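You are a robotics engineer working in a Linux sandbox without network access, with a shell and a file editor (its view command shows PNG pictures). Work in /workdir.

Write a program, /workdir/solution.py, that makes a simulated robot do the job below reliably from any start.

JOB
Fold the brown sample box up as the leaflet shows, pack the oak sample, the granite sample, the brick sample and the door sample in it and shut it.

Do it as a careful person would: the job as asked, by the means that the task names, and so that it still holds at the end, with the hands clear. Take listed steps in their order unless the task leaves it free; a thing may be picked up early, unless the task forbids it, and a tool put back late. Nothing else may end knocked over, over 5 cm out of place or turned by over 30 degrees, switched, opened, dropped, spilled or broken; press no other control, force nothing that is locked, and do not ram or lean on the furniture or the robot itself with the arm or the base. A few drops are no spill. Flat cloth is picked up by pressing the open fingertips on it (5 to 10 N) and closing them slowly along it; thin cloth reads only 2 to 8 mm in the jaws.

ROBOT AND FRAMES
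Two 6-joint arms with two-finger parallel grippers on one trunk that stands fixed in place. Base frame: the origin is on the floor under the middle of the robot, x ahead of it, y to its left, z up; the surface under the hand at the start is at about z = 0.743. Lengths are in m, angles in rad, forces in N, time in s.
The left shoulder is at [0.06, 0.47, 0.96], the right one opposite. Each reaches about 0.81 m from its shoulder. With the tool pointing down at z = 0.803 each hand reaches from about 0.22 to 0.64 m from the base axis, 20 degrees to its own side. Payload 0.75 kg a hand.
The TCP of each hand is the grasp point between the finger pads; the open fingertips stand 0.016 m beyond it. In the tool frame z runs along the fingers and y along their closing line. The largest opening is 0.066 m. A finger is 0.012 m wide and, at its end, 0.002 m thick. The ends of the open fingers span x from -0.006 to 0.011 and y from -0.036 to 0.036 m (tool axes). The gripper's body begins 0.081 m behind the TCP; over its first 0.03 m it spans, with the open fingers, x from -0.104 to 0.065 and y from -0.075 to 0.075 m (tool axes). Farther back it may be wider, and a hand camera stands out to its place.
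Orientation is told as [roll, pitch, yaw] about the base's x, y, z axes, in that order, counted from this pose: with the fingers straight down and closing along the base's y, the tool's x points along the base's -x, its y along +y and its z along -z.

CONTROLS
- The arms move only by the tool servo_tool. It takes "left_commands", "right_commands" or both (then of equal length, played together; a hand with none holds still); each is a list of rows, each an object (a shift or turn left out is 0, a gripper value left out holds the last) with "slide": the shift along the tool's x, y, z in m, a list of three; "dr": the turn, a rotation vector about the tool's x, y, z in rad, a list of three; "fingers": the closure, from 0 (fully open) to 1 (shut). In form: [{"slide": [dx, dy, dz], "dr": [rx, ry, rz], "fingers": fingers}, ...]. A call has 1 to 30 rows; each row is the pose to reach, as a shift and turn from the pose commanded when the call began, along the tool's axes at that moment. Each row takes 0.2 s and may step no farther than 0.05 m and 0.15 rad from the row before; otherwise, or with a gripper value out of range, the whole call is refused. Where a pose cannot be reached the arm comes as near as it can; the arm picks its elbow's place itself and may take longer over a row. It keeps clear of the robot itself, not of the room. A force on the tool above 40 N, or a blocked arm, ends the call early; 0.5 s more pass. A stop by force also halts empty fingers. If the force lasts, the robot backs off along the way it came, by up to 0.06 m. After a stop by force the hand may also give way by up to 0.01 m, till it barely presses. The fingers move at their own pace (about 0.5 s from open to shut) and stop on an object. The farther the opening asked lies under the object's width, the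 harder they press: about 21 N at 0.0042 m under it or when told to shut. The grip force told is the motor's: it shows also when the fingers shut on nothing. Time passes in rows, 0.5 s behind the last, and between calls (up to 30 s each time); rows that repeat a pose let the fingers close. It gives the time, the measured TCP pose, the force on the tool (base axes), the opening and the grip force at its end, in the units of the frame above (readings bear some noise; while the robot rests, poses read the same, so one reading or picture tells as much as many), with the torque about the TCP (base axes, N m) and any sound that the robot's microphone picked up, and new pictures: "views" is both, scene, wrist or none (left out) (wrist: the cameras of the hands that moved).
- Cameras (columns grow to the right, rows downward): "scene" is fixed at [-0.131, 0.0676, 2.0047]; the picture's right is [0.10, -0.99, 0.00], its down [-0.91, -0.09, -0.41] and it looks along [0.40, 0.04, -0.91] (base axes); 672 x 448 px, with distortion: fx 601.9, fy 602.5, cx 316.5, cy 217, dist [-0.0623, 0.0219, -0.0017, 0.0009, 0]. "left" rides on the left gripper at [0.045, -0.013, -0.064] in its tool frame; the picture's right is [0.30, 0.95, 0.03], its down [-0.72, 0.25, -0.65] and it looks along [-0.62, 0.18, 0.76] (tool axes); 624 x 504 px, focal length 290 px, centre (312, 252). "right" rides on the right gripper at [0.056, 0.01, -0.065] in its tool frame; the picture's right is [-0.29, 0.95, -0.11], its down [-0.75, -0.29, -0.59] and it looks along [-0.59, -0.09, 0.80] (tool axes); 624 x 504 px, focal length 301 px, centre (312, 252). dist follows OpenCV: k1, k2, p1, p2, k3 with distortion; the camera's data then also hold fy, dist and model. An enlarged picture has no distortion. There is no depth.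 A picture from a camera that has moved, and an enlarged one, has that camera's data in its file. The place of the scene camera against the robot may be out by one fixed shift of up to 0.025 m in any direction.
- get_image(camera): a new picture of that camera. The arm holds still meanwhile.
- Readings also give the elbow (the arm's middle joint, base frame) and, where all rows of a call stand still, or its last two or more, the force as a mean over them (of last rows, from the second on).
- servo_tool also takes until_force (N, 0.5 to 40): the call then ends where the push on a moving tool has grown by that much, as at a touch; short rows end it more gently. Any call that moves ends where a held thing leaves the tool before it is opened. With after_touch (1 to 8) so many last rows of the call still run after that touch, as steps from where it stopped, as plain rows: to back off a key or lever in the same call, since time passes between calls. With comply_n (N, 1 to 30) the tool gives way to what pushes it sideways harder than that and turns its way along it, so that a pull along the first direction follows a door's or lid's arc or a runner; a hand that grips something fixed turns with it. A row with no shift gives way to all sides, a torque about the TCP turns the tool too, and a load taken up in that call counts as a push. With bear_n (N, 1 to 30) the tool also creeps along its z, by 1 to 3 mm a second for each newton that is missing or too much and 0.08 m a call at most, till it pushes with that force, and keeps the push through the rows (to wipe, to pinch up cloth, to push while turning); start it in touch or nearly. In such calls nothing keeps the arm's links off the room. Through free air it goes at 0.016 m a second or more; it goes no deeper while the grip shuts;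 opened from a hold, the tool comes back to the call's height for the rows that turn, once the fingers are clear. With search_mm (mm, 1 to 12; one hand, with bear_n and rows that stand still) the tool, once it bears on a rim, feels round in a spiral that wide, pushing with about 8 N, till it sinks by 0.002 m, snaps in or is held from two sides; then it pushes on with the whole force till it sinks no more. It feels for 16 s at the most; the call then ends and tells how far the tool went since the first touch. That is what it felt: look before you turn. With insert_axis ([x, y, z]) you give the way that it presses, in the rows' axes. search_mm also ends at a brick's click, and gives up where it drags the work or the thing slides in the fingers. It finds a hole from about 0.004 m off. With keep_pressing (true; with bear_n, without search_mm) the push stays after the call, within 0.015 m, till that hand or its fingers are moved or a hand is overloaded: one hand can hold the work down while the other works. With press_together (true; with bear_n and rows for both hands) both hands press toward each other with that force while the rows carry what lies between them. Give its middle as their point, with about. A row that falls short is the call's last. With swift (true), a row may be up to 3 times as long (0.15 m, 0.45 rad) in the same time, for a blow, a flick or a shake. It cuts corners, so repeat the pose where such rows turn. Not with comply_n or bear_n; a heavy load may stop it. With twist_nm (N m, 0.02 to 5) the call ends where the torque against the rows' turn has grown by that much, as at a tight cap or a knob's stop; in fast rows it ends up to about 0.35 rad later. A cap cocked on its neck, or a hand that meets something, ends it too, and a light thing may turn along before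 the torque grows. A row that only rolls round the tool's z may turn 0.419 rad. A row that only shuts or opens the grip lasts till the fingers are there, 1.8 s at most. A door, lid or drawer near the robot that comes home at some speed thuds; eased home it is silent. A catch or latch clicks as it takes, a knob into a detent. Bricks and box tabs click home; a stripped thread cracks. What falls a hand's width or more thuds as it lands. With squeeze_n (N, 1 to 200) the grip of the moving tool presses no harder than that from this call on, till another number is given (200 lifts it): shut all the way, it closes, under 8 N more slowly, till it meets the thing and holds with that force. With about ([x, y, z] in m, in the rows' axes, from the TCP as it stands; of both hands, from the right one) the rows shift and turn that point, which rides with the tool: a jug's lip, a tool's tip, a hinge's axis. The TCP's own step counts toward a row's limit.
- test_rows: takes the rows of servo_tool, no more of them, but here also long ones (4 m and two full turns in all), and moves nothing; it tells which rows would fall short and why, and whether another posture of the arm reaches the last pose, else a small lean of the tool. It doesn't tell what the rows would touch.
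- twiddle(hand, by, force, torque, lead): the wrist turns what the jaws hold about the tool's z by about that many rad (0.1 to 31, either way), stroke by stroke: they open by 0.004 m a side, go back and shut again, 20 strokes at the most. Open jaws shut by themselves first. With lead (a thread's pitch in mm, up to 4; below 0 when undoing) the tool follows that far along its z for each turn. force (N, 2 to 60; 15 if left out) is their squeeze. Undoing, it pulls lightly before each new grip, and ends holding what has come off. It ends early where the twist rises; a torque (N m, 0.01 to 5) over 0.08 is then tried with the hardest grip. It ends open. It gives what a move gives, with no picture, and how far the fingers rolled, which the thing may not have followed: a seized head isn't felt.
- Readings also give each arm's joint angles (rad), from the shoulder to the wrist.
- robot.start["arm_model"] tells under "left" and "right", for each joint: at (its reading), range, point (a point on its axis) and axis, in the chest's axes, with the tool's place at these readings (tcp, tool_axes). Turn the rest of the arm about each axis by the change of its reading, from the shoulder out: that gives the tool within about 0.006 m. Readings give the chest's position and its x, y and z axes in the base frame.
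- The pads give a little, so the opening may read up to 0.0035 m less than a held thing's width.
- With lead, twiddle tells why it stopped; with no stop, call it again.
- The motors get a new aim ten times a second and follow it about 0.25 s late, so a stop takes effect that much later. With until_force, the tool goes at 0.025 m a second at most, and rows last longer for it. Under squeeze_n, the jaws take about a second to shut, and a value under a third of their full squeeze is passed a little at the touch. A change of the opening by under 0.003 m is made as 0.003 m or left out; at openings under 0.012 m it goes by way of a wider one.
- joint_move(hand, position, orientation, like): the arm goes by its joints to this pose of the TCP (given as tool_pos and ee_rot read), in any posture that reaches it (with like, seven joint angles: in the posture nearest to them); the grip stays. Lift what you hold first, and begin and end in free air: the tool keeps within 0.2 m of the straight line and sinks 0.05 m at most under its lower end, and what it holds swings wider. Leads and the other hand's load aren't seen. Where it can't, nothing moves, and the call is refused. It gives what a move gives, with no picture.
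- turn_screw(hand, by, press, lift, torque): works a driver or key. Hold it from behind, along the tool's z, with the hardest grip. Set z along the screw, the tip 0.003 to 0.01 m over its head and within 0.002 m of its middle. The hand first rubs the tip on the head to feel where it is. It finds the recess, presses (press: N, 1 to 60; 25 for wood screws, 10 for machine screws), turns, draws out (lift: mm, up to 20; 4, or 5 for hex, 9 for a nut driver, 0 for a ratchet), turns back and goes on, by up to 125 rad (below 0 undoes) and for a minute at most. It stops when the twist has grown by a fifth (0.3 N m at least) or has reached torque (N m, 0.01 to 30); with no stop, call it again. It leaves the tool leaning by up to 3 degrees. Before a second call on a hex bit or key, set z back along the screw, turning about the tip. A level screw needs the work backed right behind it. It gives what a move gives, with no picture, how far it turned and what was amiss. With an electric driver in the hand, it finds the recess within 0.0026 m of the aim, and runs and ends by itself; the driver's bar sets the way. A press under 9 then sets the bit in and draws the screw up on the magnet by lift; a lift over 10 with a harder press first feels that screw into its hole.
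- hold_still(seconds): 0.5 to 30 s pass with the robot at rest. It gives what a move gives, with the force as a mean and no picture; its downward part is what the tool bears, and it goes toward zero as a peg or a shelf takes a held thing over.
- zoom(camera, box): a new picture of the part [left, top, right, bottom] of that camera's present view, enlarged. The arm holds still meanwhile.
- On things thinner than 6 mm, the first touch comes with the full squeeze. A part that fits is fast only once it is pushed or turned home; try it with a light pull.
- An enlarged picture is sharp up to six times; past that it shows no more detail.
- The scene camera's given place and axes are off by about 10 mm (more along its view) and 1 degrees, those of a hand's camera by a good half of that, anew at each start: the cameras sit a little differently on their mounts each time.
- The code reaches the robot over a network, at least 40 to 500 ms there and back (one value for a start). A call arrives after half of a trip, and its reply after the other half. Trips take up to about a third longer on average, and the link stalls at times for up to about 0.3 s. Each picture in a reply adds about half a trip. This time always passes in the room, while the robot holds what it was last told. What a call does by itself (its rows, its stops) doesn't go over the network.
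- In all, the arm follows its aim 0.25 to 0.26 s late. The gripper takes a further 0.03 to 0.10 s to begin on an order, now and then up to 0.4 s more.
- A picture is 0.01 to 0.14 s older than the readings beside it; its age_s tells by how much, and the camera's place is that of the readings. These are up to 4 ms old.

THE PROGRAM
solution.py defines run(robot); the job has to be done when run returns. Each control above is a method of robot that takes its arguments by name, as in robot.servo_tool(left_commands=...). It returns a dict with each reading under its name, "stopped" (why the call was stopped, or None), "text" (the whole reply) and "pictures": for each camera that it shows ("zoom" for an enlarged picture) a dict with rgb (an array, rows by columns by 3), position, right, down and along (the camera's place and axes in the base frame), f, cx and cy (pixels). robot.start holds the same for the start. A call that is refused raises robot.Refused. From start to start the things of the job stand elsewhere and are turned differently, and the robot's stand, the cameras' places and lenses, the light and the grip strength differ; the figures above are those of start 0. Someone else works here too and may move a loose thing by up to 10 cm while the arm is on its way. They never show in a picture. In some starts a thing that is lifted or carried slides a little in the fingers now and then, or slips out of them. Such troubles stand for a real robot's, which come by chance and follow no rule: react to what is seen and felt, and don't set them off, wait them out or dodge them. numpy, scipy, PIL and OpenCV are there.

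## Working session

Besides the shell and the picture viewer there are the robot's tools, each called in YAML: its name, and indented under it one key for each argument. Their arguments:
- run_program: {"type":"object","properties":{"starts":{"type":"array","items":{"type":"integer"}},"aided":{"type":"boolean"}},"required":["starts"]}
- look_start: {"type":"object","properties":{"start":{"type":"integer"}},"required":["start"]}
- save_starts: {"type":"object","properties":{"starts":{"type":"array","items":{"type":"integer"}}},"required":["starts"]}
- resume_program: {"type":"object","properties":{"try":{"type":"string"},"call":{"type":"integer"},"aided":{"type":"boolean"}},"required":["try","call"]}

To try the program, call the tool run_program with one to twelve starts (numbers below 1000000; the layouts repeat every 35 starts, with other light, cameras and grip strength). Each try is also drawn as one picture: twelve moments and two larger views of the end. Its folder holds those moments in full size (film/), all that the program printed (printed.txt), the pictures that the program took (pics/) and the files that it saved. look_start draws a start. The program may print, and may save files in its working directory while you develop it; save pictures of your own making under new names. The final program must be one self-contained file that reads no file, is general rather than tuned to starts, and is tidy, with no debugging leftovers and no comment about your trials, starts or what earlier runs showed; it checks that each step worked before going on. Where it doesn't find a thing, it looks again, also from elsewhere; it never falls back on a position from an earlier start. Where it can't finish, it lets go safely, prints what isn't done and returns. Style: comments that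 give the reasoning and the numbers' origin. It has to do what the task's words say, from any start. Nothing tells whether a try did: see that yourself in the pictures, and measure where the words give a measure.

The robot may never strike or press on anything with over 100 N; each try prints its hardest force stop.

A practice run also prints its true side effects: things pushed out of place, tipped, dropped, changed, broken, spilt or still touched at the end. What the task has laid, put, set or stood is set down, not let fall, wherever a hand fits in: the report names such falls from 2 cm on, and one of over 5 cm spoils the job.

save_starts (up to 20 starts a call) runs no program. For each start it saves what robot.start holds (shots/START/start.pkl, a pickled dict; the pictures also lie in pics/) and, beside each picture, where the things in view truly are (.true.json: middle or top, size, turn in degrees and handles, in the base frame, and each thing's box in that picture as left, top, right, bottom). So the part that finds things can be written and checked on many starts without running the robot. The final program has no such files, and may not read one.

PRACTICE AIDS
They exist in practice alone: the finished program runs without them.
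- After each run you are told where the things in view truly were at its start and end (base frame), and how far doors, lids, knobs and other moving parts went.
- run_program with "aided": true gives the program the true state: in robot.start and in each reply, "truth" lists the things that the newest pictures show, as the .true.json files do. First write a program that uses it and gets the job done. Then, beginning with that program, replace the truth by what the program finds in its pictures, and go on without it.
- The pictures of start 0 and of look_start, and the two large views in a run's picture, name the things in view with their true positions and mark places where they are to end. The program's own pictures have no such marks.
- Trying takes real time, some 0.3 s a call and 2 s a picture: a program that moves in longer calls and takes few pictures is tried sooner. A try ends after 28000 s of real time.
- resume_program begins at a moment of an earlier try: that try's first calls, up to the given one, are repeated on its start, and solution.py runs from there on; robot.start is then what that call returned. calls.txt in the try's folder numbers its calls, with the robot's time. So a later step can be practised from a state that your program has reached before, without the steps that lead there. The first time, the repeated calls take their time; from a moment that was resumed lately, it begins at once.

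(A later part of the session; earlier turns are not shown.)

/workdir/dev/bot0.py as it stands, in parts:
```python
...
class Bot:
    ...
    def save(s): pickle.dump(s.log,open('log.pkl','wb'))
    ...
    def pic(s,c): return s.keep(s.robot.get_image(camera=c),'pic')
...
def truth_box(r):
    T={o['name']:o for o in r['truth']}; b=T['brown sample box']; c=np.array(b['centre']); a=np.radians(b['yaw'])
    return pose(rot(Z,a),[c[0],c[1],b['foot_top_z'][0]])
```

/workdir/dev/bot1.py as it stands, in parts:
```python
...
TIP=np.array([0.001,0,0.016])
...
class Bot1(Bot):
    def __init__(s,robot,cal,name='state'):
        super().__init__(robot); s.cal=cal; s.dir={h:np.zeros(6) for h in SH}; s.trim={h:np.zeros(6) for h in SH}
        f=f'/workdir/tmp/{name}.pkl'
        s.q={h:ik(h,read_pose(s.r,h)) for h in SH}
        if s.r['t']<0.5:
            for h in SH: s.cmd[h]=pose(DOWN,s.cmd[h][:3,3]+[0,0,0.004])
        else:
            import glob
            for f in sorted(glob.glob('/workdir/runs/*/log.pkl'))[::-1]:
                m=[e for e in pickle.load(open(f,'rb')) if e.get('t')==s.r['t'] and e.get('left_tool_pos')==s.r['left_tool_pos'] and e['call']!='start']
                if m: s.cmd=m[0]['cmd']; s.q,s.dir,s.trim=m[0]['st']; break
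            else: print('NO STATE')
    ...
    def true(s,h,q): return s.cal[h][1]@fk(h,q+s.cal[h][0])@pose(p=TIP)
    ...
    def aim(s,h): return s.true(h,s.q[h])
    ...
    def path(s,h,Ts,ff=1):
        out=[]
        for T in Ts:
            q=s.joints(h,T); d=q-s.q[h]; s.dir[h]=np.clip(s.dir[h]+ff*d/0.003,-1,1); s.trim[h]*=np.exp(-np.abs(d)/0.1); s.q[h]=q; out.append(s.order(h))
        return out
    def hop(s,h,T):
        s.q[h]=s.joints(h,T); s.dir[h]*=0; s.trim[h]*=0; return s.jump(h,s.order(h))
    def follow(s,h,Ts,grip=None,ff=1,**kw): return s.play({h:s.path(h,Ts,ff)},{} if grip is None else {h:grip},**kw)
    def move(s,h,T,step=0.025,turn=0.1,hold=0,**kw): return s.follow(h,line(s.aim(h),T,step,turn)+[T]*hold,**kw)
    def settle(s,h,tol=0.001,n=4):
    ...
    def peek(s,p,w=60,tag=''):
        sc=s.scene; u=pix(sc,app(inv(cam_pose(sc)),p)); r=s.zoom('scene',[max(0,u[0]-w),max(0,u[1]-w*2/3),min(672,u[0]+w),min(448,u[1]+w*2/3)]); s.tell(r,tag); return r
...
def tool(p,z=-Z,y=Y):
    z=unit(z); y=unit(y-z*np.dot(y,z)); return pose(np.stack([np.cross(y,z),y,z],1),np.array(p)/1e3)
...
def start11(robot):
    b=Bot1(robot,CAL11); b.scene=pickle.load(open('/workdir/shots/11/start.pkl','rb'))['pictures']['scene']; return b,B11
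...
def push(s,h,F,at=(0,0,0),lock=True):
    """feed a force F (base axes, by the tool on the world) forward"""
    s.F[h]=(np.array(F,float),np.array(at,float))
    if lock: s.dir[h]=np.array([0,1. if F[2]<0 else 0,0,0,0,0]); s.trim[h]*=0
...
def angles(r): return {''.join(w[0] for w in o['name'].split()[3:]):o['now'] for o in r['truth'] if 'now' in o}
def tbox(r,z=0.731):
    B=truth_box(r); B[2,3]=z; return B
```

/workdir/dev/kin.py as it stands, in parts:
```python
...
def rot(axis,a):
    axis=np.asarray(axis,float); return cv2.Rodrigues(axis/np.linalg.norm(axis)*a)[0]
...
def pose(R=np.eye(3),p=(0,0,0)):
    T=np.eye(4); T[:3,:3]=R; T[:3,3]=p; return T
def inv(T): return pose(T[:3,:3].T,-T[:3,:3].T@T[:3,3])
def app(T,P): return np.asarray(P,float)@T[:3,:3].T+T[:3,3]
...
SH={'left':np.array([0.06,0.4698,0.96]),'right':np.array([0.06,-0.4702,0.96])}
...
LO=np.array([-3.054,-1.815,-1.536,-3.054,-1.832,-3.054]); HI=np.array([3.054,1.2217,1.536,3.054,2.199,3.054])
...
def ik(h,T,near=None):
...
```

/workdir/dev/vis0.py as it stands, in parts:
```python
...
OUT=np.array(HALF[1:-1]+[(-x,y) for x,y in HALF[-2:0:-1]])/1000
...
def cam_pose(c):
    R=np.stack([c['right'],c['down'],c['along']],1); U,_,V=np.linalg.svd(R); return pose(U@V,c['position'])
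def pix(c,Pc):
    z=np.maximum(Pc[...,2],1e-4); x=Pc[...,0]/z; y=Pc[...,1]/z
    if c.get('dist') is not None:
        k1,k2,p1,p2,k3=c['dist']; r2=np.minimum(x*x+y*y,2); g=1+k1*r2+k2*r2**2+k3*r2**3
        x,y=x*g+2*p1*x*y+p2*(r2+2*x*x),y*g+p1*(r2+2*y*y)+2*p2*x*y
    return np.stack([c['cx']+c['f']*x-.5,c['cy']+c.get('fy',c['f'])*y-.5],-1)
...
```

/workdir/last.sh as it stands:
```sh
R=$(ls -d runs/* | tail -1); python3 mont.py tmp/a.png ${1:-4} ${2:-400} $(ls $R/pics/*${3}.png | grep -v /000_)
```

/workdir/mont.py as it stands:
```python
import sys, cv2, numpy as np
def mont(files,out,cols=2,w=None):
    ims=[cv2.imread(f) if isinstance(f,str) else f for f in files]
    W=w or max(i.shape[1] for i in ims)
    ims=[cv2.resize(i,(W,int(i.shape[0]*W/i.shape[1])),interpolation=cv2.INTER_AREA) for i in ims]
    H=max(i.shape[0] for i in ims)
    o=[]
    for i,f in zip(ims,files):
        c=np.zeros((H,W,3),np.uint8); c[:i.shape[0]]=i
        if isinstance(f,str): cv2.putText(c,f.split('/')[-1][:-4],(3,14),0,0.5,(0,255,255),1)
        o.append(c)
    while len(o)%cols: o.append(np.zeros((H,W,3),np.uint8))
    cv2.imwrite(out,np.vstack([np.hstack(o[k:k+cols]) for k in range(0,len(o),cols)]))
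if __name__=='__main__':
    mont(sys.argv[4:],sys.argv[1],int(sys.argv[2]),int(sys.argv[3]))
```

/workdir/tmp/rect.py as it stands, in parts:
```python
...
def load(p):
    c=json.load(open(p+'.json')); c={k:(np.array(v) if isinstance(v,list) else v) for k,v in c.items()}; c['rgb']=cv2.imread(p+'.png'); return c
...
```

resume_program:
  try: "runs/007_start11"
  call: 44
  aided: true

```text
start 11: the program ran to its end; ended at 152 s after 45 calls; force stops 0; side effects: sample box is still touched; picture: runs/008_start11/film.png
truly, at the start (base frame, m): brown sample box middle [0.407, 0.134, 0.733], turned 0.0 degrees; oak sample middle [0.626, -0.083, 0.742], turned 39.0 degrees; brown sample box inside top [0.407, 0.135, 0.734], turned 0.0 degrees; granite sample middle [0.425, -0.229, 0.742], turned -29.0 degrees; brick sample middle [0.386, -0.139, 0.741], turned -52.0 degrees; door sample middle [0.524, -0.229, 0.74], turned -112.0 degrees; brown sample box back wall middle [0.406, 0.243, 0.733], turned to -0.0 degrees (shut 90.0, open 0.0); brown sample box left side middle [0.282, 0.133, 0.733], turned to 0.0 degrees (shut 90.0, open 0.0); brown sample box left back ear middle [0.282, 0.241, 0.733], turned to 0.0 degrees (shut 90.0, open 0.0); brown sample box front wall middle [0.407, 0.024, 0.733], turned to -0.0 degrees (shut 90.0, open 0.0); brown sample box right side middle [0.531, 0.134, 0.733], turned to 0.0 degrees (shut 90.0, open 0.0); brown sample box right back ear middle [0.53, 0.241, 0.733], turned to 0.0 degrees (shut 90.0, open 0.0); brown sample box wall top middle [0.407, -0.007, 0.733], turned to -0.0 degrees (shut 90.0, open 0.0); brown sample box left front ear middle [0.283, 0.026, 0.733], turned to -0.0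 degrees (shut 90.0, open 0.0); brown sample box lid middle [0.406, 0.347, 0.733], turned to 0.0 degrees (shut 90.0, open 0.0); brown sample box right front ear middle [0.531, 0.026, 0.733], turned to -0.0 degrees (shut 90.0, open 0.0)
truly, at the end (base frame, m): brown sample box middle [0.367, 0.158, 0.733], turned 16.0 degrees; oak sample middle [0.626, -0.083, 0.742], turned 39.0 degrees; brown sample box inside top [0.366, 0.16, 0.734], turned 16.0 degrees; granite sample middle [0.425, -0.229, 0.742], turned -29.0 degrees; brown sample box front wall middle [0.398, 0.054, 0.733], turned to 0.0 degrees (shut 90.0, open 0.0); brown sample box wall top middle [0.406, 0.024, 0.733], turned to -0.0 degrees (shut 90.0, open 0.0); brown sample box right side middle [0.475, 0.19, 0.755], turned to 54.1 degrees (shut 90.0, open 0.0); brown sample box right front ear middle [0.505, 0.087, 0.755], turned to 0.0 degrees (shut 90.0, open 0.0); brown sample box inner wall middle [0.415, -0.005, 0.733], turned to 0.0 degrees (shut 90.0, open 0.0); brown sample box left front ear middle [0.278, 0.02, 0.733], turned to 0.0 degrees (shut 90.0, open 0.0); brown sample box left side middle [0.248, 0.123, 0.733], turned to 0.1 degrees (shut 90.0, open 0.0); brown sample box right back ear middle [0.445, 0.293, 0.755], turned to 0.1 degrees (shut 90.0, open 0.0); brown sample box back wall middle [0.336, 0.263, 0.733], turned to -0.0 degrees (shut 90.0, open 0.0); brown sample box left back ear middle [0.218, 0.227, 0.733], turned to 0.0 degrees (shut 90.0, open 0.0); leaflet middle [0.785, 0.219, 0.864], turned -104.0 degrees; brown sample box right lid wing middle [0.415, 0.398, 0.733], turned to 0.0 degrees (shut 90.0, open 0.0)
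truly, parts that move: brown sample box back wall turns from 90 (shut) to 0 (open) degrees: -0 at the start, -0 to -0 on the way, -0 at the end; brown sample box left side turns from 90 (shut) to 0 (open) degrees: 0 at the start, 0 to 0.1 on the way, 0.1 at the end; brown sample box left back ear turns from 90 (shut) to 0 (open) degrees: 0 at the start, 0 to 0 on the way, 0 at the end; brown sample box front wall turns from 90 (shut) to 0 (open) degrees: -0 at the start, -0 to 0.1 on the way, 0 at the end; brown sample box right side turns from 90 (shut) to 0 (open) degrees: 0 at the start, 0 to 99.6 on the way, 54.1 at the end; brown sample box right back ear turns from 90 (shut) to 0 (open) degrees: 0 at the start, 0 to 0.1 on the way, 0.1 at the end; brown sample box wall top turns from 90 (shut) to 0 (open) degrees: -0 at the start, -0 to -0 on the way, -0 at the end; brown sample box left front ear turns from 90 (shut) to 0 (open) degrees: -0 at the start, -0 to -0 on the way, 0 at the end
NO STATE
2 66.5 open [0.405, 0.133, 0.733] 0.0 0 {'rs': 8.8} ([9.2, -6.1, 24.0], 0.0632, 0.0)
5 69.4 free [0.394, 0.139, 0.733] 0.0 0 {'rs': 8.8} ([-7.1, 3.9, 0.6], 0.0655, 0.1)
12 81.6 top [0.391, 0.144, 0.733] 3.0 0 {'rs': 28.5} ([11.3, -2.9, -4.8], 0.0661, 1.6)
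15 85.2 free [0.39, 0.144, 0.733] 3.0 0 {'rs': 10.7} ([-6.1, 3.7, 1.6], 0.0655, 0.1)
19 92.7 top [0.384, 0.149, 0.733] 7.0 0 {'rs': 46.7} ([11.8, -1.7, 0.9], 0.0661, 1.7)
22 96.6 free [0.384, 0.149, 0.733] 7.0 0 {'rs': 25.9} ([-6.6, 4.4, 0.5], 0.0655, 0.1)
26 103.9 top [0.383, 0.15, 0.733] 8.0 0 {'rs': 83.2} ([7.4, -2.0, 1.4], 0.0661, 1.6)
29 108.0 free [0.382, 0.151, 0.733] 8.0 0 {'rs': 44.1} ([-6.8, 3.9, 0.8], 0.0655, 0.0)
33 115.2 top [0.381, 0.151, 0.733] 8.0 0 {'rs': 96.8} ([8.4, -1.6, 1.8], 0.0661, 1.5)
36 119.4 free [0.377, 0.153, 0.733] 11.0 0 {'rs': 54.2} ([-6.7, 4.2, 0.8], 0.0655, 0.0)
40 126.9 top [0.376, 0.154, 0.733] 11.0 0 {'rs': 87.6} ([12.3, 1.7, 12.5], 0.0661, 1.1)
43 131.2 free [0.367, 0.158, 0.733] 16.0 0 {'rs': 54.2} ([-6.2, 3.5, 0.4], 0.0655, 0.1)
45 152.0 later [0.367, 0.158, 0.733] 16.0 0 {'rs': 54.1} ([-7.1, 4.0, 0.1], 0.0655, 0.0)
```

```bash
cd /workdir; python3 - <<'E'
import pickle
a=pickle.load(open('runs/007_start11/log.pkl','rb')); b=pickle.load(open('runs/008_start11/log.pkl','rb'))
for e in a[-2:]+b[:2]: print(e['call'],e.get('t'),e.get('left_tool_pos'),list(e['pictures']), [k for k in e if k[:4] not in('left','righ')])
E
tail -3 runs/007_start11/calls.txt; head -50 runs/008_start11/calls.txt | tail -8; sh last.sh 5 360 zoom
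```

```text
servo 64.8 [0.5186, 0.1372, 0.76] ['left'] ['stopped', 'text', 't', 'chest position', 'chest axes', 'truth', 'call', 'cmd', 'read', 'pictures', 'st']
zoom None None ['zoom'] ['stopped', 'text', '7.44 times; it has an f, cx and cy of its own', 'truth', 'call', 'cmd', 'read', 'pictures', 'st']
start 65.0 [0.5184, 0.1374, 0.7601] ['zoom'] ['stopped', 'text', 't', 'chest position', 'chest axes', '7.44 times; it has an f, cx and cy of its own', 'truth', 'arm_model', 'call', 'cmd', 'read', 'pictures']
servo 66.5 [0.5213, 0.1381, 0.7624] [] ['stopped', 'text', 't', 'chest position', 'chest axes', 'truth', 'call', 'cmd', 'read', 'pictures', 'st']
42 62.6 s zoom
43 64.8 s servo_tool
44 65.0 s zoom
43 64.8 s servo_tool
44 65.0 s zoom
45 66.5 s servo_tool
46 66.7 s zoom
47 67.8 s servo_tool
48 69.4 s servo_tool
49 69.5 s zoom
50 71.8 s joint_move
```

View /workdir/tmp/a.png

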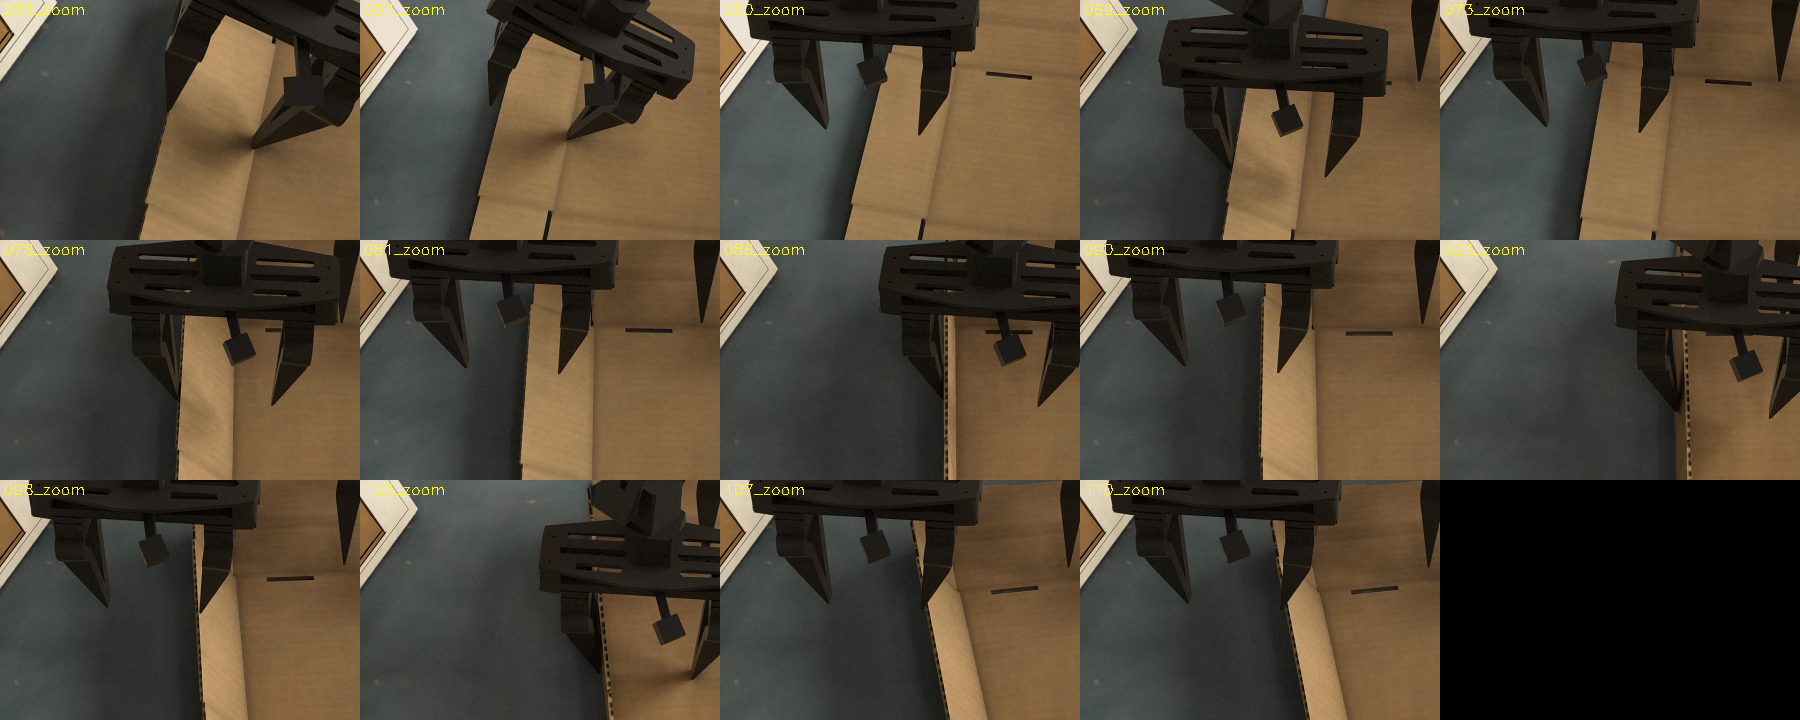

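```bash
cd /workdir; python3 - <<'E'
import re
s=open('dev/bot1.py').read()
s=s.replace("e.get('t')==s.r['t'] and e.get('left_tool_pos')==s.r['left_tool_pos'] and e['call']!='start'","-0.01<=s.r['t']-e.get('t',-9)<1.5 and np.abs(np.subtract(e['left_tool_pos'],s.r['left_tool_pos'])).max()<0.001 and e['call']!='start'").replace("m[0]","m[-1]")
open('dev/bot1.py','w').write(s)
E
cat > tmp/top.py <<'E'
import sys; sys.path[:0]=['dev','.']
from vis0 import *; from mont import mont
ims=[]
for i in range(20):
    s=pickle.load(open(f'shots/{i}/start.pkl','rb')); c=s['pictures']['scene']; T=json.load(open(f'shots/{i}/pics/000_scene.true.json'))['things']; z=T[0]['foot_top_z'][0]
    k=300; xs=1.0-np.arange(k)/k; ys=1.0-np.arange(int(1.5*k))/k
    Yg,Xg=np.meshgrid(ys,xs); uv=pix(c,app(inv(cam_pose(c)),np.stack([Xg,Yg,Xg*0+z],-1))).astype(np.float32)
    im=cv2.remap(c['rgb'][...,::-1].copy(),uv[...,0],uv[...,1],cv2.INTER_LINEAR); im=(255*(im/255)**0.7).astype(np.uint8)
    f=lambda p:np.int32(np.stack([(1-p[...,1])*k,(1-p[...,0])*k],-1))
    B=pose(rot(Z,np.radians(T[0]['yaw'])),T[0]['centre']); cv2.polylines(im,[f(app(B,np.c_[OUT,OUT[:,0]*0]))],True,(0,255,0))
    for o in T:
        if o['name'].endswith('sample'): cv2.circle(im,f(np.array(o['centre'])),3,(255,0,255),-1)
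    for h,col in (('left',(255,255,0)),('right',(0,0,255))):
        for r in (0.6,0.75): cv2.circle(im,f(SH[h]),int(r*k),col,1)
    cv2.putText(im,str(i),(5,25),0,0.8,(0,255,255),2); ims.append(im)
mont(ims,'tmp/a.png',4,450)
E
python3 tmp/top.py
```

```text
(no output)
```

View /workdir/tmp/a.png

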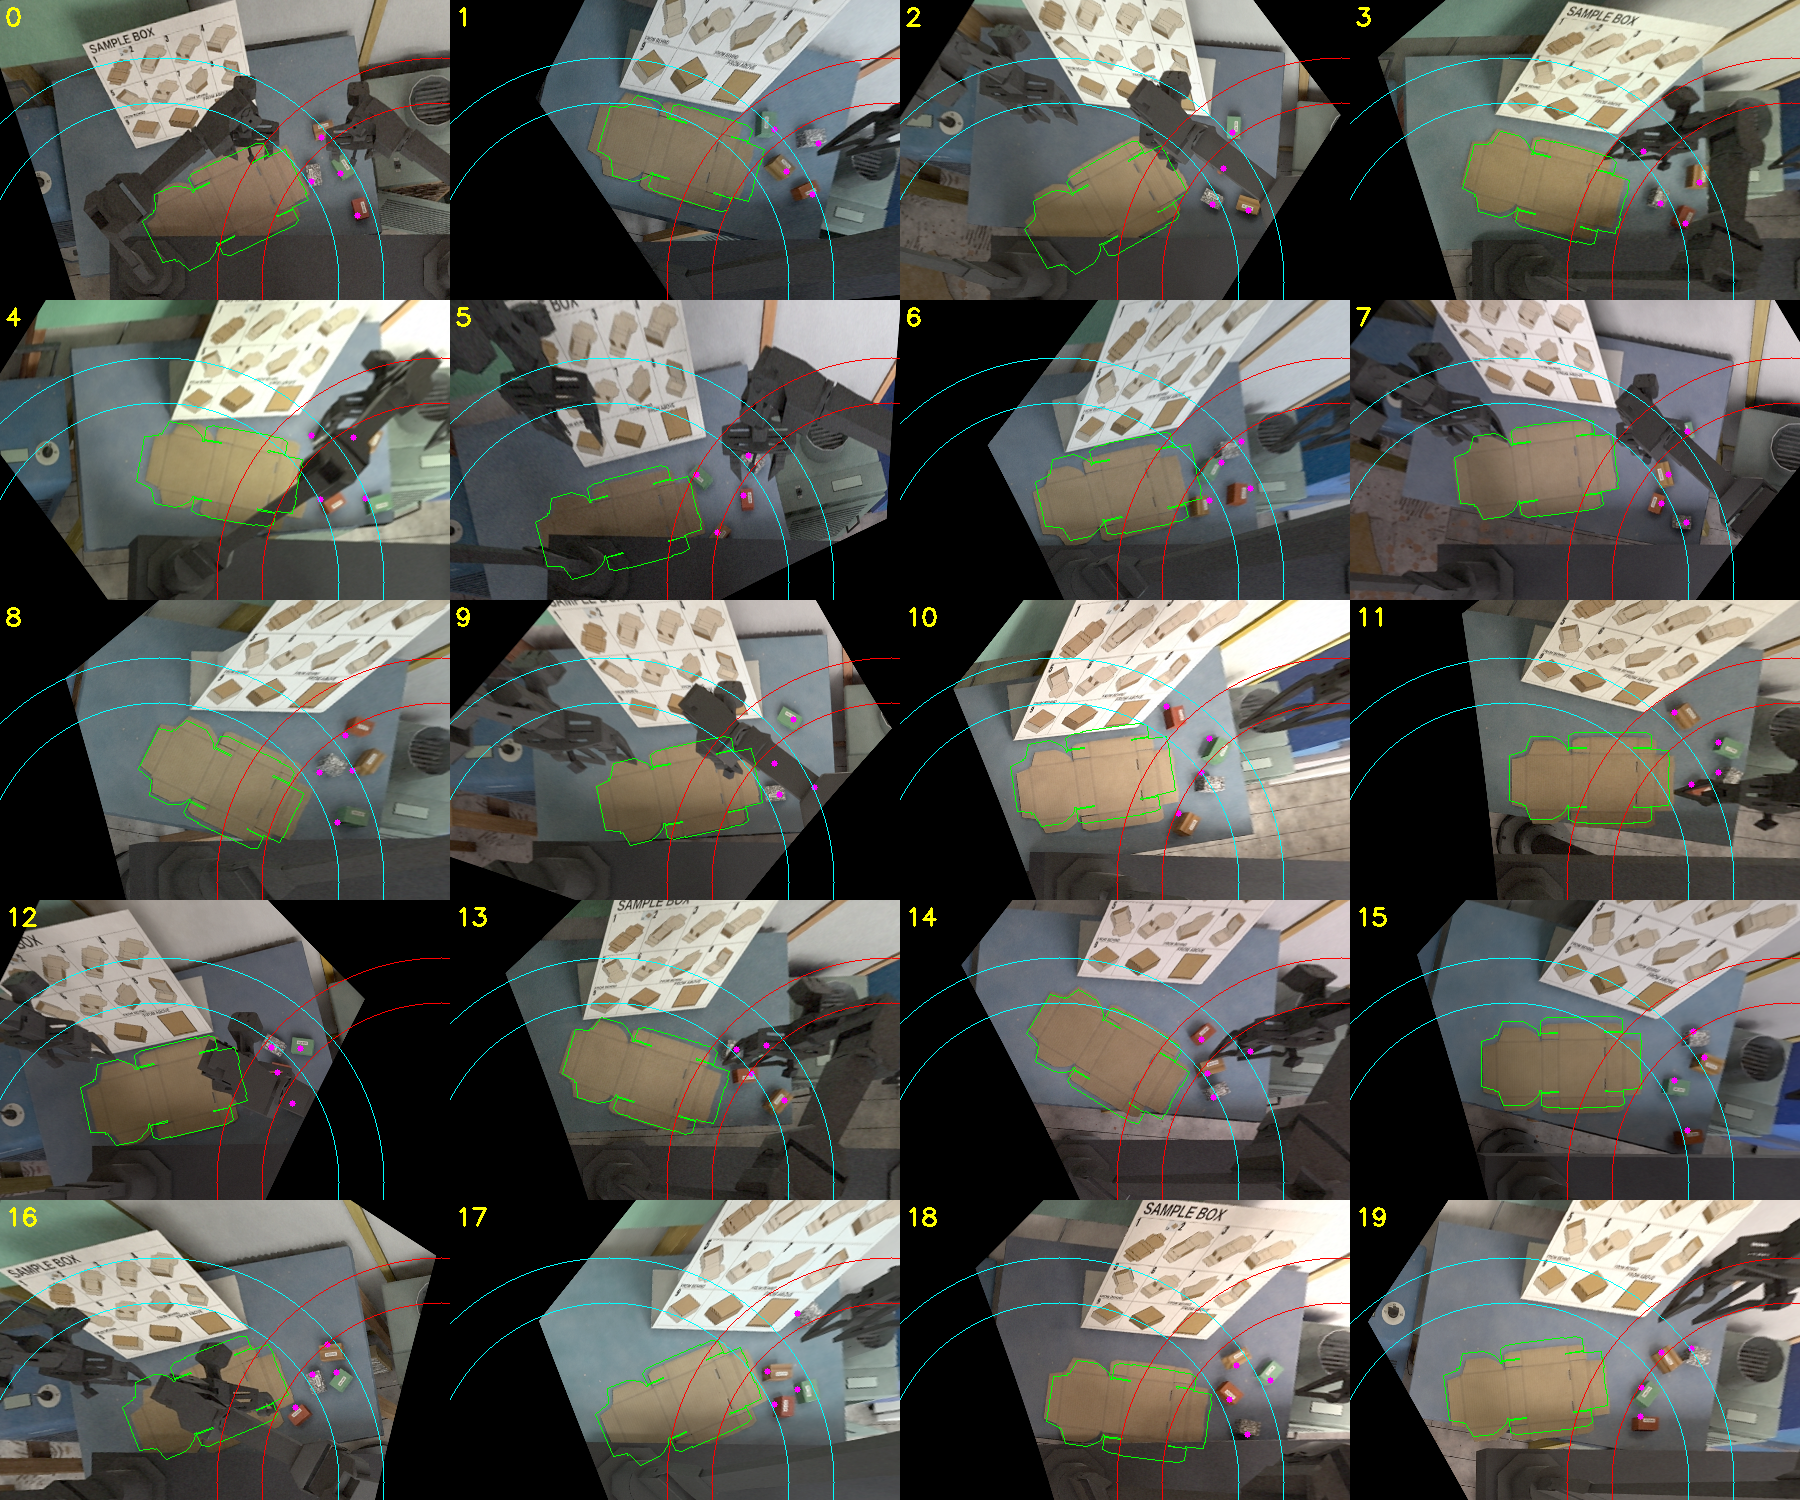

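```bash
cd /workdir; cat > dev/box.py <<'E'
from kin import *
# name: parent, point on crease (flat, mm), outward direction, outline (flat, mm)
def _mirror(P): return [(-x,y) for x,y in P[::-1]]
def _both(P): return P+_mirror(P)
PANELS={'base':(None,(0,0),(0,1),_both([(96.5,-81.5),(96.5,81.5)])),
 'fw':('base',(0,-81.5),(0,-1),_both([(98.3,-136.5),(98.3,-87),(96.5,-81.5)])),
 'wt':('fw',(0,-136.5),(0,-1),_both([(94,-143.5),(94,-136.5)])),
 'iw':('wt',(0,-143.5),(0,-1),_both([(36,-196),(38,-199),(69,-199),(71,-196),(91,-196),(94,-143.5)])),
 'bw':('base',(0,81.5),(0,1),_both([(96.5,81.5),(97,136.6)])),
 'l':('bw',(0,136.6),(0,1),_both([(93,136.6),(93,142),(91.5,142),(91.5,281.2),(93,281.2),(93,288.5)])),
 'lf':('l',(0,288.5),(0,1),_both([(87.5,288.5),(76,334.4)]))}
for c,m in (('r',1),('l',-1)):
    f=(lambda P:P) if m>0 else _mirror
    PANELS[c+'s']=('base',(m*96.5,0),(m,0),f([(96.5,-78.3),(152,-78.3),(152,78.3),(96.5,78.3)]))
    PANELS[c+'fe']=(c+'s',(m*125,-78.3),(0,-1),f([(100,-78.3),(100,-138.2),(140,-138.2),(150,-118.2),(150,-78.3)]))
    PANELS[c+'be']=(c+'s',(m*125,78.3),(0,1),f([(150,78.3),(150,116.8),(140,136.8),(100,136.8),(100,78.3)]))
    PANELS[c+'lw']=('l',(m*91.5,228),(m,0),f([(91.5,142),(102,143.6),(111.4,149.9),(120.4,160),(130.1,174.5),(139.4,192.8),(139.4,262.8),(91.5,281.2)]))
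WIDTH={'rs':55.5,'ls':55.5,'rlw':47.9,'llw':47.9,'lf':45.9,'iw':52.5,'wt':59.5,'rfe':59.9,'lfe':59.9,'rbe':58.5,'lbe':58.5}
def crease(n):
    """flat frame on the crease: x outward, z up (inner face), y = z cross x; folding turns about -y"""
    _,p,u,_=PANELS[n]; u=np.array([*u,0.]); return pose(np.stack([u,np.cross(Z,u),Z],1),[p[0]/1e3,p[1]/1e3,0.0015])
def frames(ang):
    F={'base':np.eye(4)}
    for n,(par,*_) in PANELS.items():
        if par: C=crease(n); F[n]=F[par]@C@pose(rot(Y,-np.radians(ang.get(n,0))))@inv(C)
    return F
def hinge(B,ang,n): return B@frames(ang)[PANELS[n][0]]@crease(n)
E
cat > dev/prim.py <<'E'
from bot1 import *
from box import *
d2r=np.radians
def pol(r,a,off=0): a=d2r(a); return np.array([r*np.cos(a)+off*np.sin(a),r*np.sin(a)-off*np.cos(a)])
def ht(H,p,a,w=0,s=0,lean=0,flip=1):
    """tool in hinge frame H: point p (u,n mm) is w mm outward of the tool's middle; the hand lies in direction a (deg; 90 upright)"""
    back=np.array([np.cos(d2r(a)),0,np.sin(d2r(a))]); out=np.array([back[2],0,-back[0]])
    return H@tool(np.array([p[0],s,p[1]])-w*out,-(back*np.cos(d2r(lean))+Y*np.sin(d2r(lean))),flip*out)
BODY=np.array([(x,y,z) for x in (-22,22) for y in (-75,75) for z in (-88,-115)]+[(65,y,-80) for y in (-25,25)]+[(-104,y,z) for y in (-22,22) for z in (-125,-150)])/1e3
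def cost(b,h,Ts,z0):
    c=0; prev=None
    for T in Ts:
        q=ik(h,inv(b.cal[h][1])@T@pose(p=-TIP))
        if q is None: return 1e9
        q=q-b.cal[h][0]; P=app(T,BODY)
        if (q<LO+.08).any() or (q>HI-.08).any() or P[:,2].min()<z0+.01 or ((P[:,0]<.19)&(P[:,2]<.86)).any(): return 1e9
        c=max(c,max(0,0.6-q[4])*10+max(0,abs(q[3])-1.5)*3+max(0,-0.8-q[2])*5+0.1*abs(q[5]))
        if prev is not None and np.abs(q-prev).max()>1.5: return 1e9
        prev=q
    return c
def choose(b,h,gen,z0,leans=(0,-10,10,-20,20,-30,30,-40,40)):
    o=sorted((cost(b,h,gen(dict(lean=l,flip=f)),z0)+abs(l)/30,l,f) for l in leans for f in (1,-1))
    print('choose',np.round(o[0],2)); assert o[0][0]<1e8
    return dict(lean=o[0][1],flip=o[0][2])
def up(T,d): return pose(p=[0,0,d/1e3])@T
def transit(b,h,T,z):
    A=b.aim(h)
    if A[2,3]<z: b.move(h,up(A,1e3*(z-A[2,3])))
    G=up(T,max(0,1e3*(z-T[2,3]))); q1=ik(h,inv(b.cal[h][1])@G@pose(p=-TIP))-b.cal[h][0]; q0=b.q[h]; A=b.aim(h)
    n=int(max(np.abs(q1-q0)[[0,1,2,3,4,5]].sum()/0.13,np.linalg.norm(A[:3,3]-G[:3,3])/0.025))+1
    b.follow(h,[pose(b.true(h,q0+(q1-q0)*k/n)[:3,:3],A[:3,3]+(G[:3,3]-A[:3,3])*k/n) for k in range(1,n+1)])
    b.move(h,T)
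class Job:
    def __init__(s,robot):
        s.b,s.B=start11(robot); s.z=s.B[2,3]; s.ang={}; s.h='left'; s.see([0,0,0],'start',130)
    def see(s,p,tag='',w=70,wrist=True):
        if wrist: s.ang.update(angles(s.b.pic(s.h)))
        r=s.b.peek(app(s.B,p),w,tag); s.ang.update(angles(r))
        T={''.join(w[0] for w in o['name'].split()[3:]):o for o in r['truth'] if 'now' in o}; B=tbox(r); num=den=0
        for n,o in T.items():
            if n in ('rs','ls','fw','bw','l','wt','iw'):
                a=-B[:3,:3]@crease(n)[:3,1]; num+=np.cross(a,o['axis'])[2]; den+=1
        s.B=B@pose(rot(Z,num/max(den,1)))
    def lift(s,n,top=50,sq=15,fz=12,sv=0):
        b,h=s.b,s.h; H=hinge(s.B,s.ang,n); W=WIDTH[n]; P=(inv(s.B)@H)[:3,3]; op=min(66,W+12); m=(op-W)/2
        g=lambda k:[ht(H,(-m,1.5),87,-op/2,sv,**k)]+[ht(H,(1.5,1.5),87+a,-(W-2)/2,sv,**k) for a in np.linspace(0,top,int(top/2.5))]
        k=choose(b,h,g,s.z); Ts=g(k); b.follow(h,[b.aim(h)],grip=1-op/66,squeeze_n=200)
        transit(b,h,up(Ts[0],20),s.z+.09); b.move(h,up(Ts[0],5),step=.005); b.settle(h,.0015)
        b.push(h,[0,0,-fz]); b.move(h,Ts[0],step=0.001,ff=0)
        b.follow(h,[b.aim(h)]*5,grip=1,squeeze_n=sq); print('pinch',b.r['left_opening'])
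        b.push(h,[0,0,-fz],[0,-k['flip']*W/2e3,0])
        b.follow(h,Ts[1:],ff=0); s.see(P,'lifted '+n)
        b.push(h,[0,0,0]); T=b.aim(h); b.follow(h,[up(T,d) for d in (2,4,6,9,14,20)],grip=1-op/66,squeeze_n=200); b.move(h,up(T,40)); s.see(P,'rest')
    def fold(s,n,top=158,a0=65,a1=135,depth=15,sv=0,fz=5,rest=None):
        b,h=s.b,s.h; H=hinge(s.B,s.ang,n); W=WIDTH[n]; P=(inv(s.B)@H)[:3,3]; th=s.ang[n] if rest is None else rest; r=W-depth; a0=max(a0,th)
        g=lambda k:[ht(H,pol(r,a),a,0,sv,**k) for a in np.linspace(a0,a1,int((a1-a0)/3))]
        k=choose(b,h,g,s.z); Ts=g(k); op=36
        T0=ht(H,pol(r,th),a0,-4,sv,**k); b.follow(h,[b.aim(h)],grip=1-op/66,squeeze_n=200)
        transit(b,h,T0@pose(p=[0,0,-.035]),s.z+.09); b.move(h,T0,step=.008); s.see(P,'around')
        n_=14; b.follow(h,[ht(H,pol(r,a),a0,0,sv,**k) for a in np.linspace(th,a0,n_)],grip=list(1-np.linspace(3+depth*np.sin(d2r(a0-th)),3,n_)/66)); s.see(P,'closed')
        b.follow(h,[b.aim(h)]*2,grip=1); b.push(h,[0,0,-fz],lock=False)
        b.follow(h,Ts); s.see(P,'turned')
        b.push(h,[0,0,0],lock=False)
        aa=np.linspace(a1,top,10); ws=3+np.linspace(0,26,10)
        b.follow(h,[ht(H,pol(r,a,1.5),a1-(a-a1)*0.8,w/2,sv,**k) for a,w in zip(aa,ws)],grip=list(1-ws/66)); s.see(P,'pressed')
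        aa=np.linspace(top,85,16)
        b.follow(h,[ht(H,pol(r,a,1.5),t,14.5,sv,**k) for a,t in zip(aa,np.linspace(a1-(top-a1)*.8,100,16))]); b.move(h,up(b.aim(h),40)); s.see(P,'rest')
E
cat > solution.py <<'E'
import sys; sys.path.insert(0,'/workdir/dev')
from prim import *
def run(robot):
    j=Job(robot)
    try:
        j.b.hop('right',tool([330,-300,950]))
        for n in ('rs','ls'):
            j.lift(n); j.fold(n)
    finally: j.b.save()
E
```

```text
(no output)
```

run_program:
  starts: [11]
  aided: true

```text
start 11: the program crashed; ended at 46 s after 24 calls; force stops 0; side effects: none; picture: runs/009_start11/film.png
truly, at the start (base frame, m): brown sample box middle [0.407, 0.134, 0.733], turned 0.0 degrees; oak sample middle [0.626, -0.083, 0.742], turned 39.0 degrees; brown sample box inside top [0.407, 0.135, 0.734], turned 0.0 degrees; granite sample middle [0.425, -0.229, 0.742], turned -29.0 degrees; brick sample middle [0.386, -0.139, 0.741], turned -52.0 degrees; door sample middle [0.524, -0.229, 0.74], turned -112.0 degrees; brown sample box back wall middle [0.406, 0.243, 0.733], turned to -0.0 degrees (shut 90.0, open 0.0); brown sample box left side middle [0.282, 0.133, 0.733], turned to 0.0 degrees (shut 90.0, open 0.0); brown sample box left back ear middle [0.282, 0.241, 0.733], turned to 0.0 degrees (shut 90.0, open 0.0); brown sample box front wall middle [0.407, 0.024, 0.733], turned to -0.0 degrees (shut 90.0, open 0.0); brown sample box right side middle [0.531, 0.134, 0.733], turned to 0.0 degrees (shut 90.0, open 0.0); brown sample box right back ear middle [0.53, 0.241, 0.733], turned to 0.0 degrees (shut 90.0, open 0.0); brown sample box wall top middle [0.407, -0.007, 0.733], turned to -0.0 degrees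 (shut 90.0, open 0.0); brown sample box left front ear middle [0.283, 0.026, 0.733], turned to -0.0 degrees (shut 90.0, open 0.0); brown sample box lid middle [0.406, 0.347, 0.733], turned to 0.0 degrees (shut 90.0, open 0.0); brown sample box right front ear middle [0.531, 0.026, 0.733], turned to -0.0 degrees (shut 90.0, open 0.0)
truly, at the end (base frame, m): brown sample box middle [0.408, 0.133, 0.733], turned 0.0 degrees; oak sample middle [0.626, -0.083, 0.742], turned 39.0 degrees; brown sample box inside top [0.408, 0.135, 0.734], turned 0.0 degrees; granite sample middle [0.425, -0.229, 0.742], turned -29.0 degrees; brick sample middle [0.386, -0.139, 0.741], turned -52.0 degrees; door sample middle [0.524, -0.229, 0.74], turned -112.0 degrees; brown sample box right side middle [0.532, 0.133, 0.733], turned to 0.1 degrees (shut 90.0, open 0.0); brown sample box right back ear middle [0.532, 0.241, 0.733], turned to 0.1 degrees (shut 90.0, open 0.0); brown sample box right front ear middle [0.533, 0.026, 0.733], turned to 0.0 degrees (shut 90.0, open 0.0); brown sample box back wall middle [0.408, 0.242, 0.733], turned to -0.0 degrees (shut 90.0, open 0.0); brown sample box right lid wing middle [0.521, 0.35, 0.733], turned to 0.0 degrees (shut 90.0, open 0.0); leaflet middle [0.785, 0.219, 0.864], turned -104.0 degrees; brown sample box front wall middle [0.409, 0.024, 0.733], turned to 0.0 degrees (shut 90.0, open 0.0); brown sample box wall top middle [0.409, -0.007, 0.733], turned to 0.0 degrees (shut 90.0, open 0.0); brown sample box lid middle [0.408, 0.346, 0.733], turned to 0.0 degrees (shut 90.0, open 0.0); brown sample box inner wall middle [0.409, -0.038, 0.733], turned to 0.0 degrees (shut 90.0, open 0.0)
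truly, parts that move: brown sample box back wall turns from 90 (shut) to 0 (open) degrees: -0 at the start, -0 to -0 on the way, -0 at the end; brown sample box left side turns from 90 (shut) to 0 (open) degrees: 0 at the start, 0 to 0 on the way, -0 at the end; brown sample box left back ear turns from 90 (shut) to 0 (open) degrees: 0 at the start, 0 to 0 on the way, 0 at the end; brown sample box front wall turns from 90 (shut) to 0 (open) degrees: -0 at the start, -0 to -0 on the way, 0 at the end; brown sample box right side turns from 90 (shut) to 0 (open) degrees: 0 at the start, 0 to 0.1 on the way, 0.1 at the end; brown sample box right back ear turns from 90 (shut) to 0 (open) degrees: 0 at the start, 0 to 0.1 on the way, 0.1 at the end; brown sample box wall top turns from 90 (shut) to 0 (open) degrees: -0 at the start, -0 to -0 on the way, 0 at the end; brown sample box left front ear turns from 90 (shut) to 0 (open) degrees: -0 at the start, -0 to -0 on the way, -0 at the end
2 0.0 start [0.407, 0.134, 0.733] 0.0 0 {} ([-0.2, 0.1, -0.2], 0.0661, 0.1)
choose [0.93 0.   1.  ]
settle 3 [0.5 0.2 0. ]
pinch 0.0481
16 28.3 lifted rs [0.414, 0.133, 0.733] 1.0 0 {} ([1.8, -0.7, 1.3], 0.0, 19.0)
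20 31.3 rest [0.408, 0.133, 0.733] 0.0 0 {} ([2.4, -3.1, -3.3], 0.0661, 0.1)
choose [ 5.59 40.   -1.  ]
Traceback (most recent call last):
  File "solution.py", line 8, in run
    j.lift(n); j.fold(n)
               ~~~~~~^^^
  File "/workdir/dev/prim.py", line 59, in fold
    transit(b,h,T0@pose(p=[0,0,-.035]),s.z+.09); b.move(h,T0,step=.008); s.see(P,'around')
    ~~~~~~~^^^^^^^^^^^^^^^^^^^^^^^^^^^^^^^^^^^^
  File "/workdir/dev/prim.py", line 32, in transit
    b.move(h,T)
    ~~~~~~^^^^^
  File "/workdir/dev/bot1.py", line 41, in move
    def move(s,h,T,step=0.025,turn=0.1,hold=0,**kw): return s.follow(h,line(s.aim(h),T,step,turn)+[T]*hold,**kw)
                                                            ~~~~~~~~^^^^^^^^^^^^^^^^^^^^^^^^^^^^^^^^^^^^^^^^^^^^
  File "/workdir/dev/bot1.py", line 40, in follow
    def follow(s,h,Ts,grip=None,ff=1,**kw): return s.play({h:s.path(h,Ts,ff)},{} if grip is None else {h:grip},**kw)
                                                             ~~~~~~^^^^^^^^^
  File "/workdir/dev/bot1.py", line 36, in path
    q=s.joints(h,T); d=q-s.q[h]; s.dir[h]=np.clip(s.dir[h]+ff*d/0.003,-1,1); s.trim[h]*=np.exp(-np.abs(d)/0.1); s.q[h]=q; out.append(s.order(h))
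  File "/workdir/dev/bot1.py", line 27, in joints
    q=ik(h,inv(s.cal[h][1])@T@pose(p=-TIP),s.q[h]); assert q is not None and (q>LO).all() and (q<HI).all(),(h,T,q)
                                                           ^^^^^^^^^^^^^^^^^^^^^^^^^^^^^^^^^^^^^^^^^^^^^^^
AssertionError: ('left', array([[ 0.2717, -0.9063, -0.3237,  0.56  ],
       [-0.766 , -0.    , -0.6428,  0.1555],
       [ 0.5826,  0.4226, -0.6943,  0.7771],
       [ 0.    ,  0.    ,  0.    ,  1.    ]]), array([-0.2814,  1.2282, -0.9415, -0.7983,  1.5   , -1.8797]))
```

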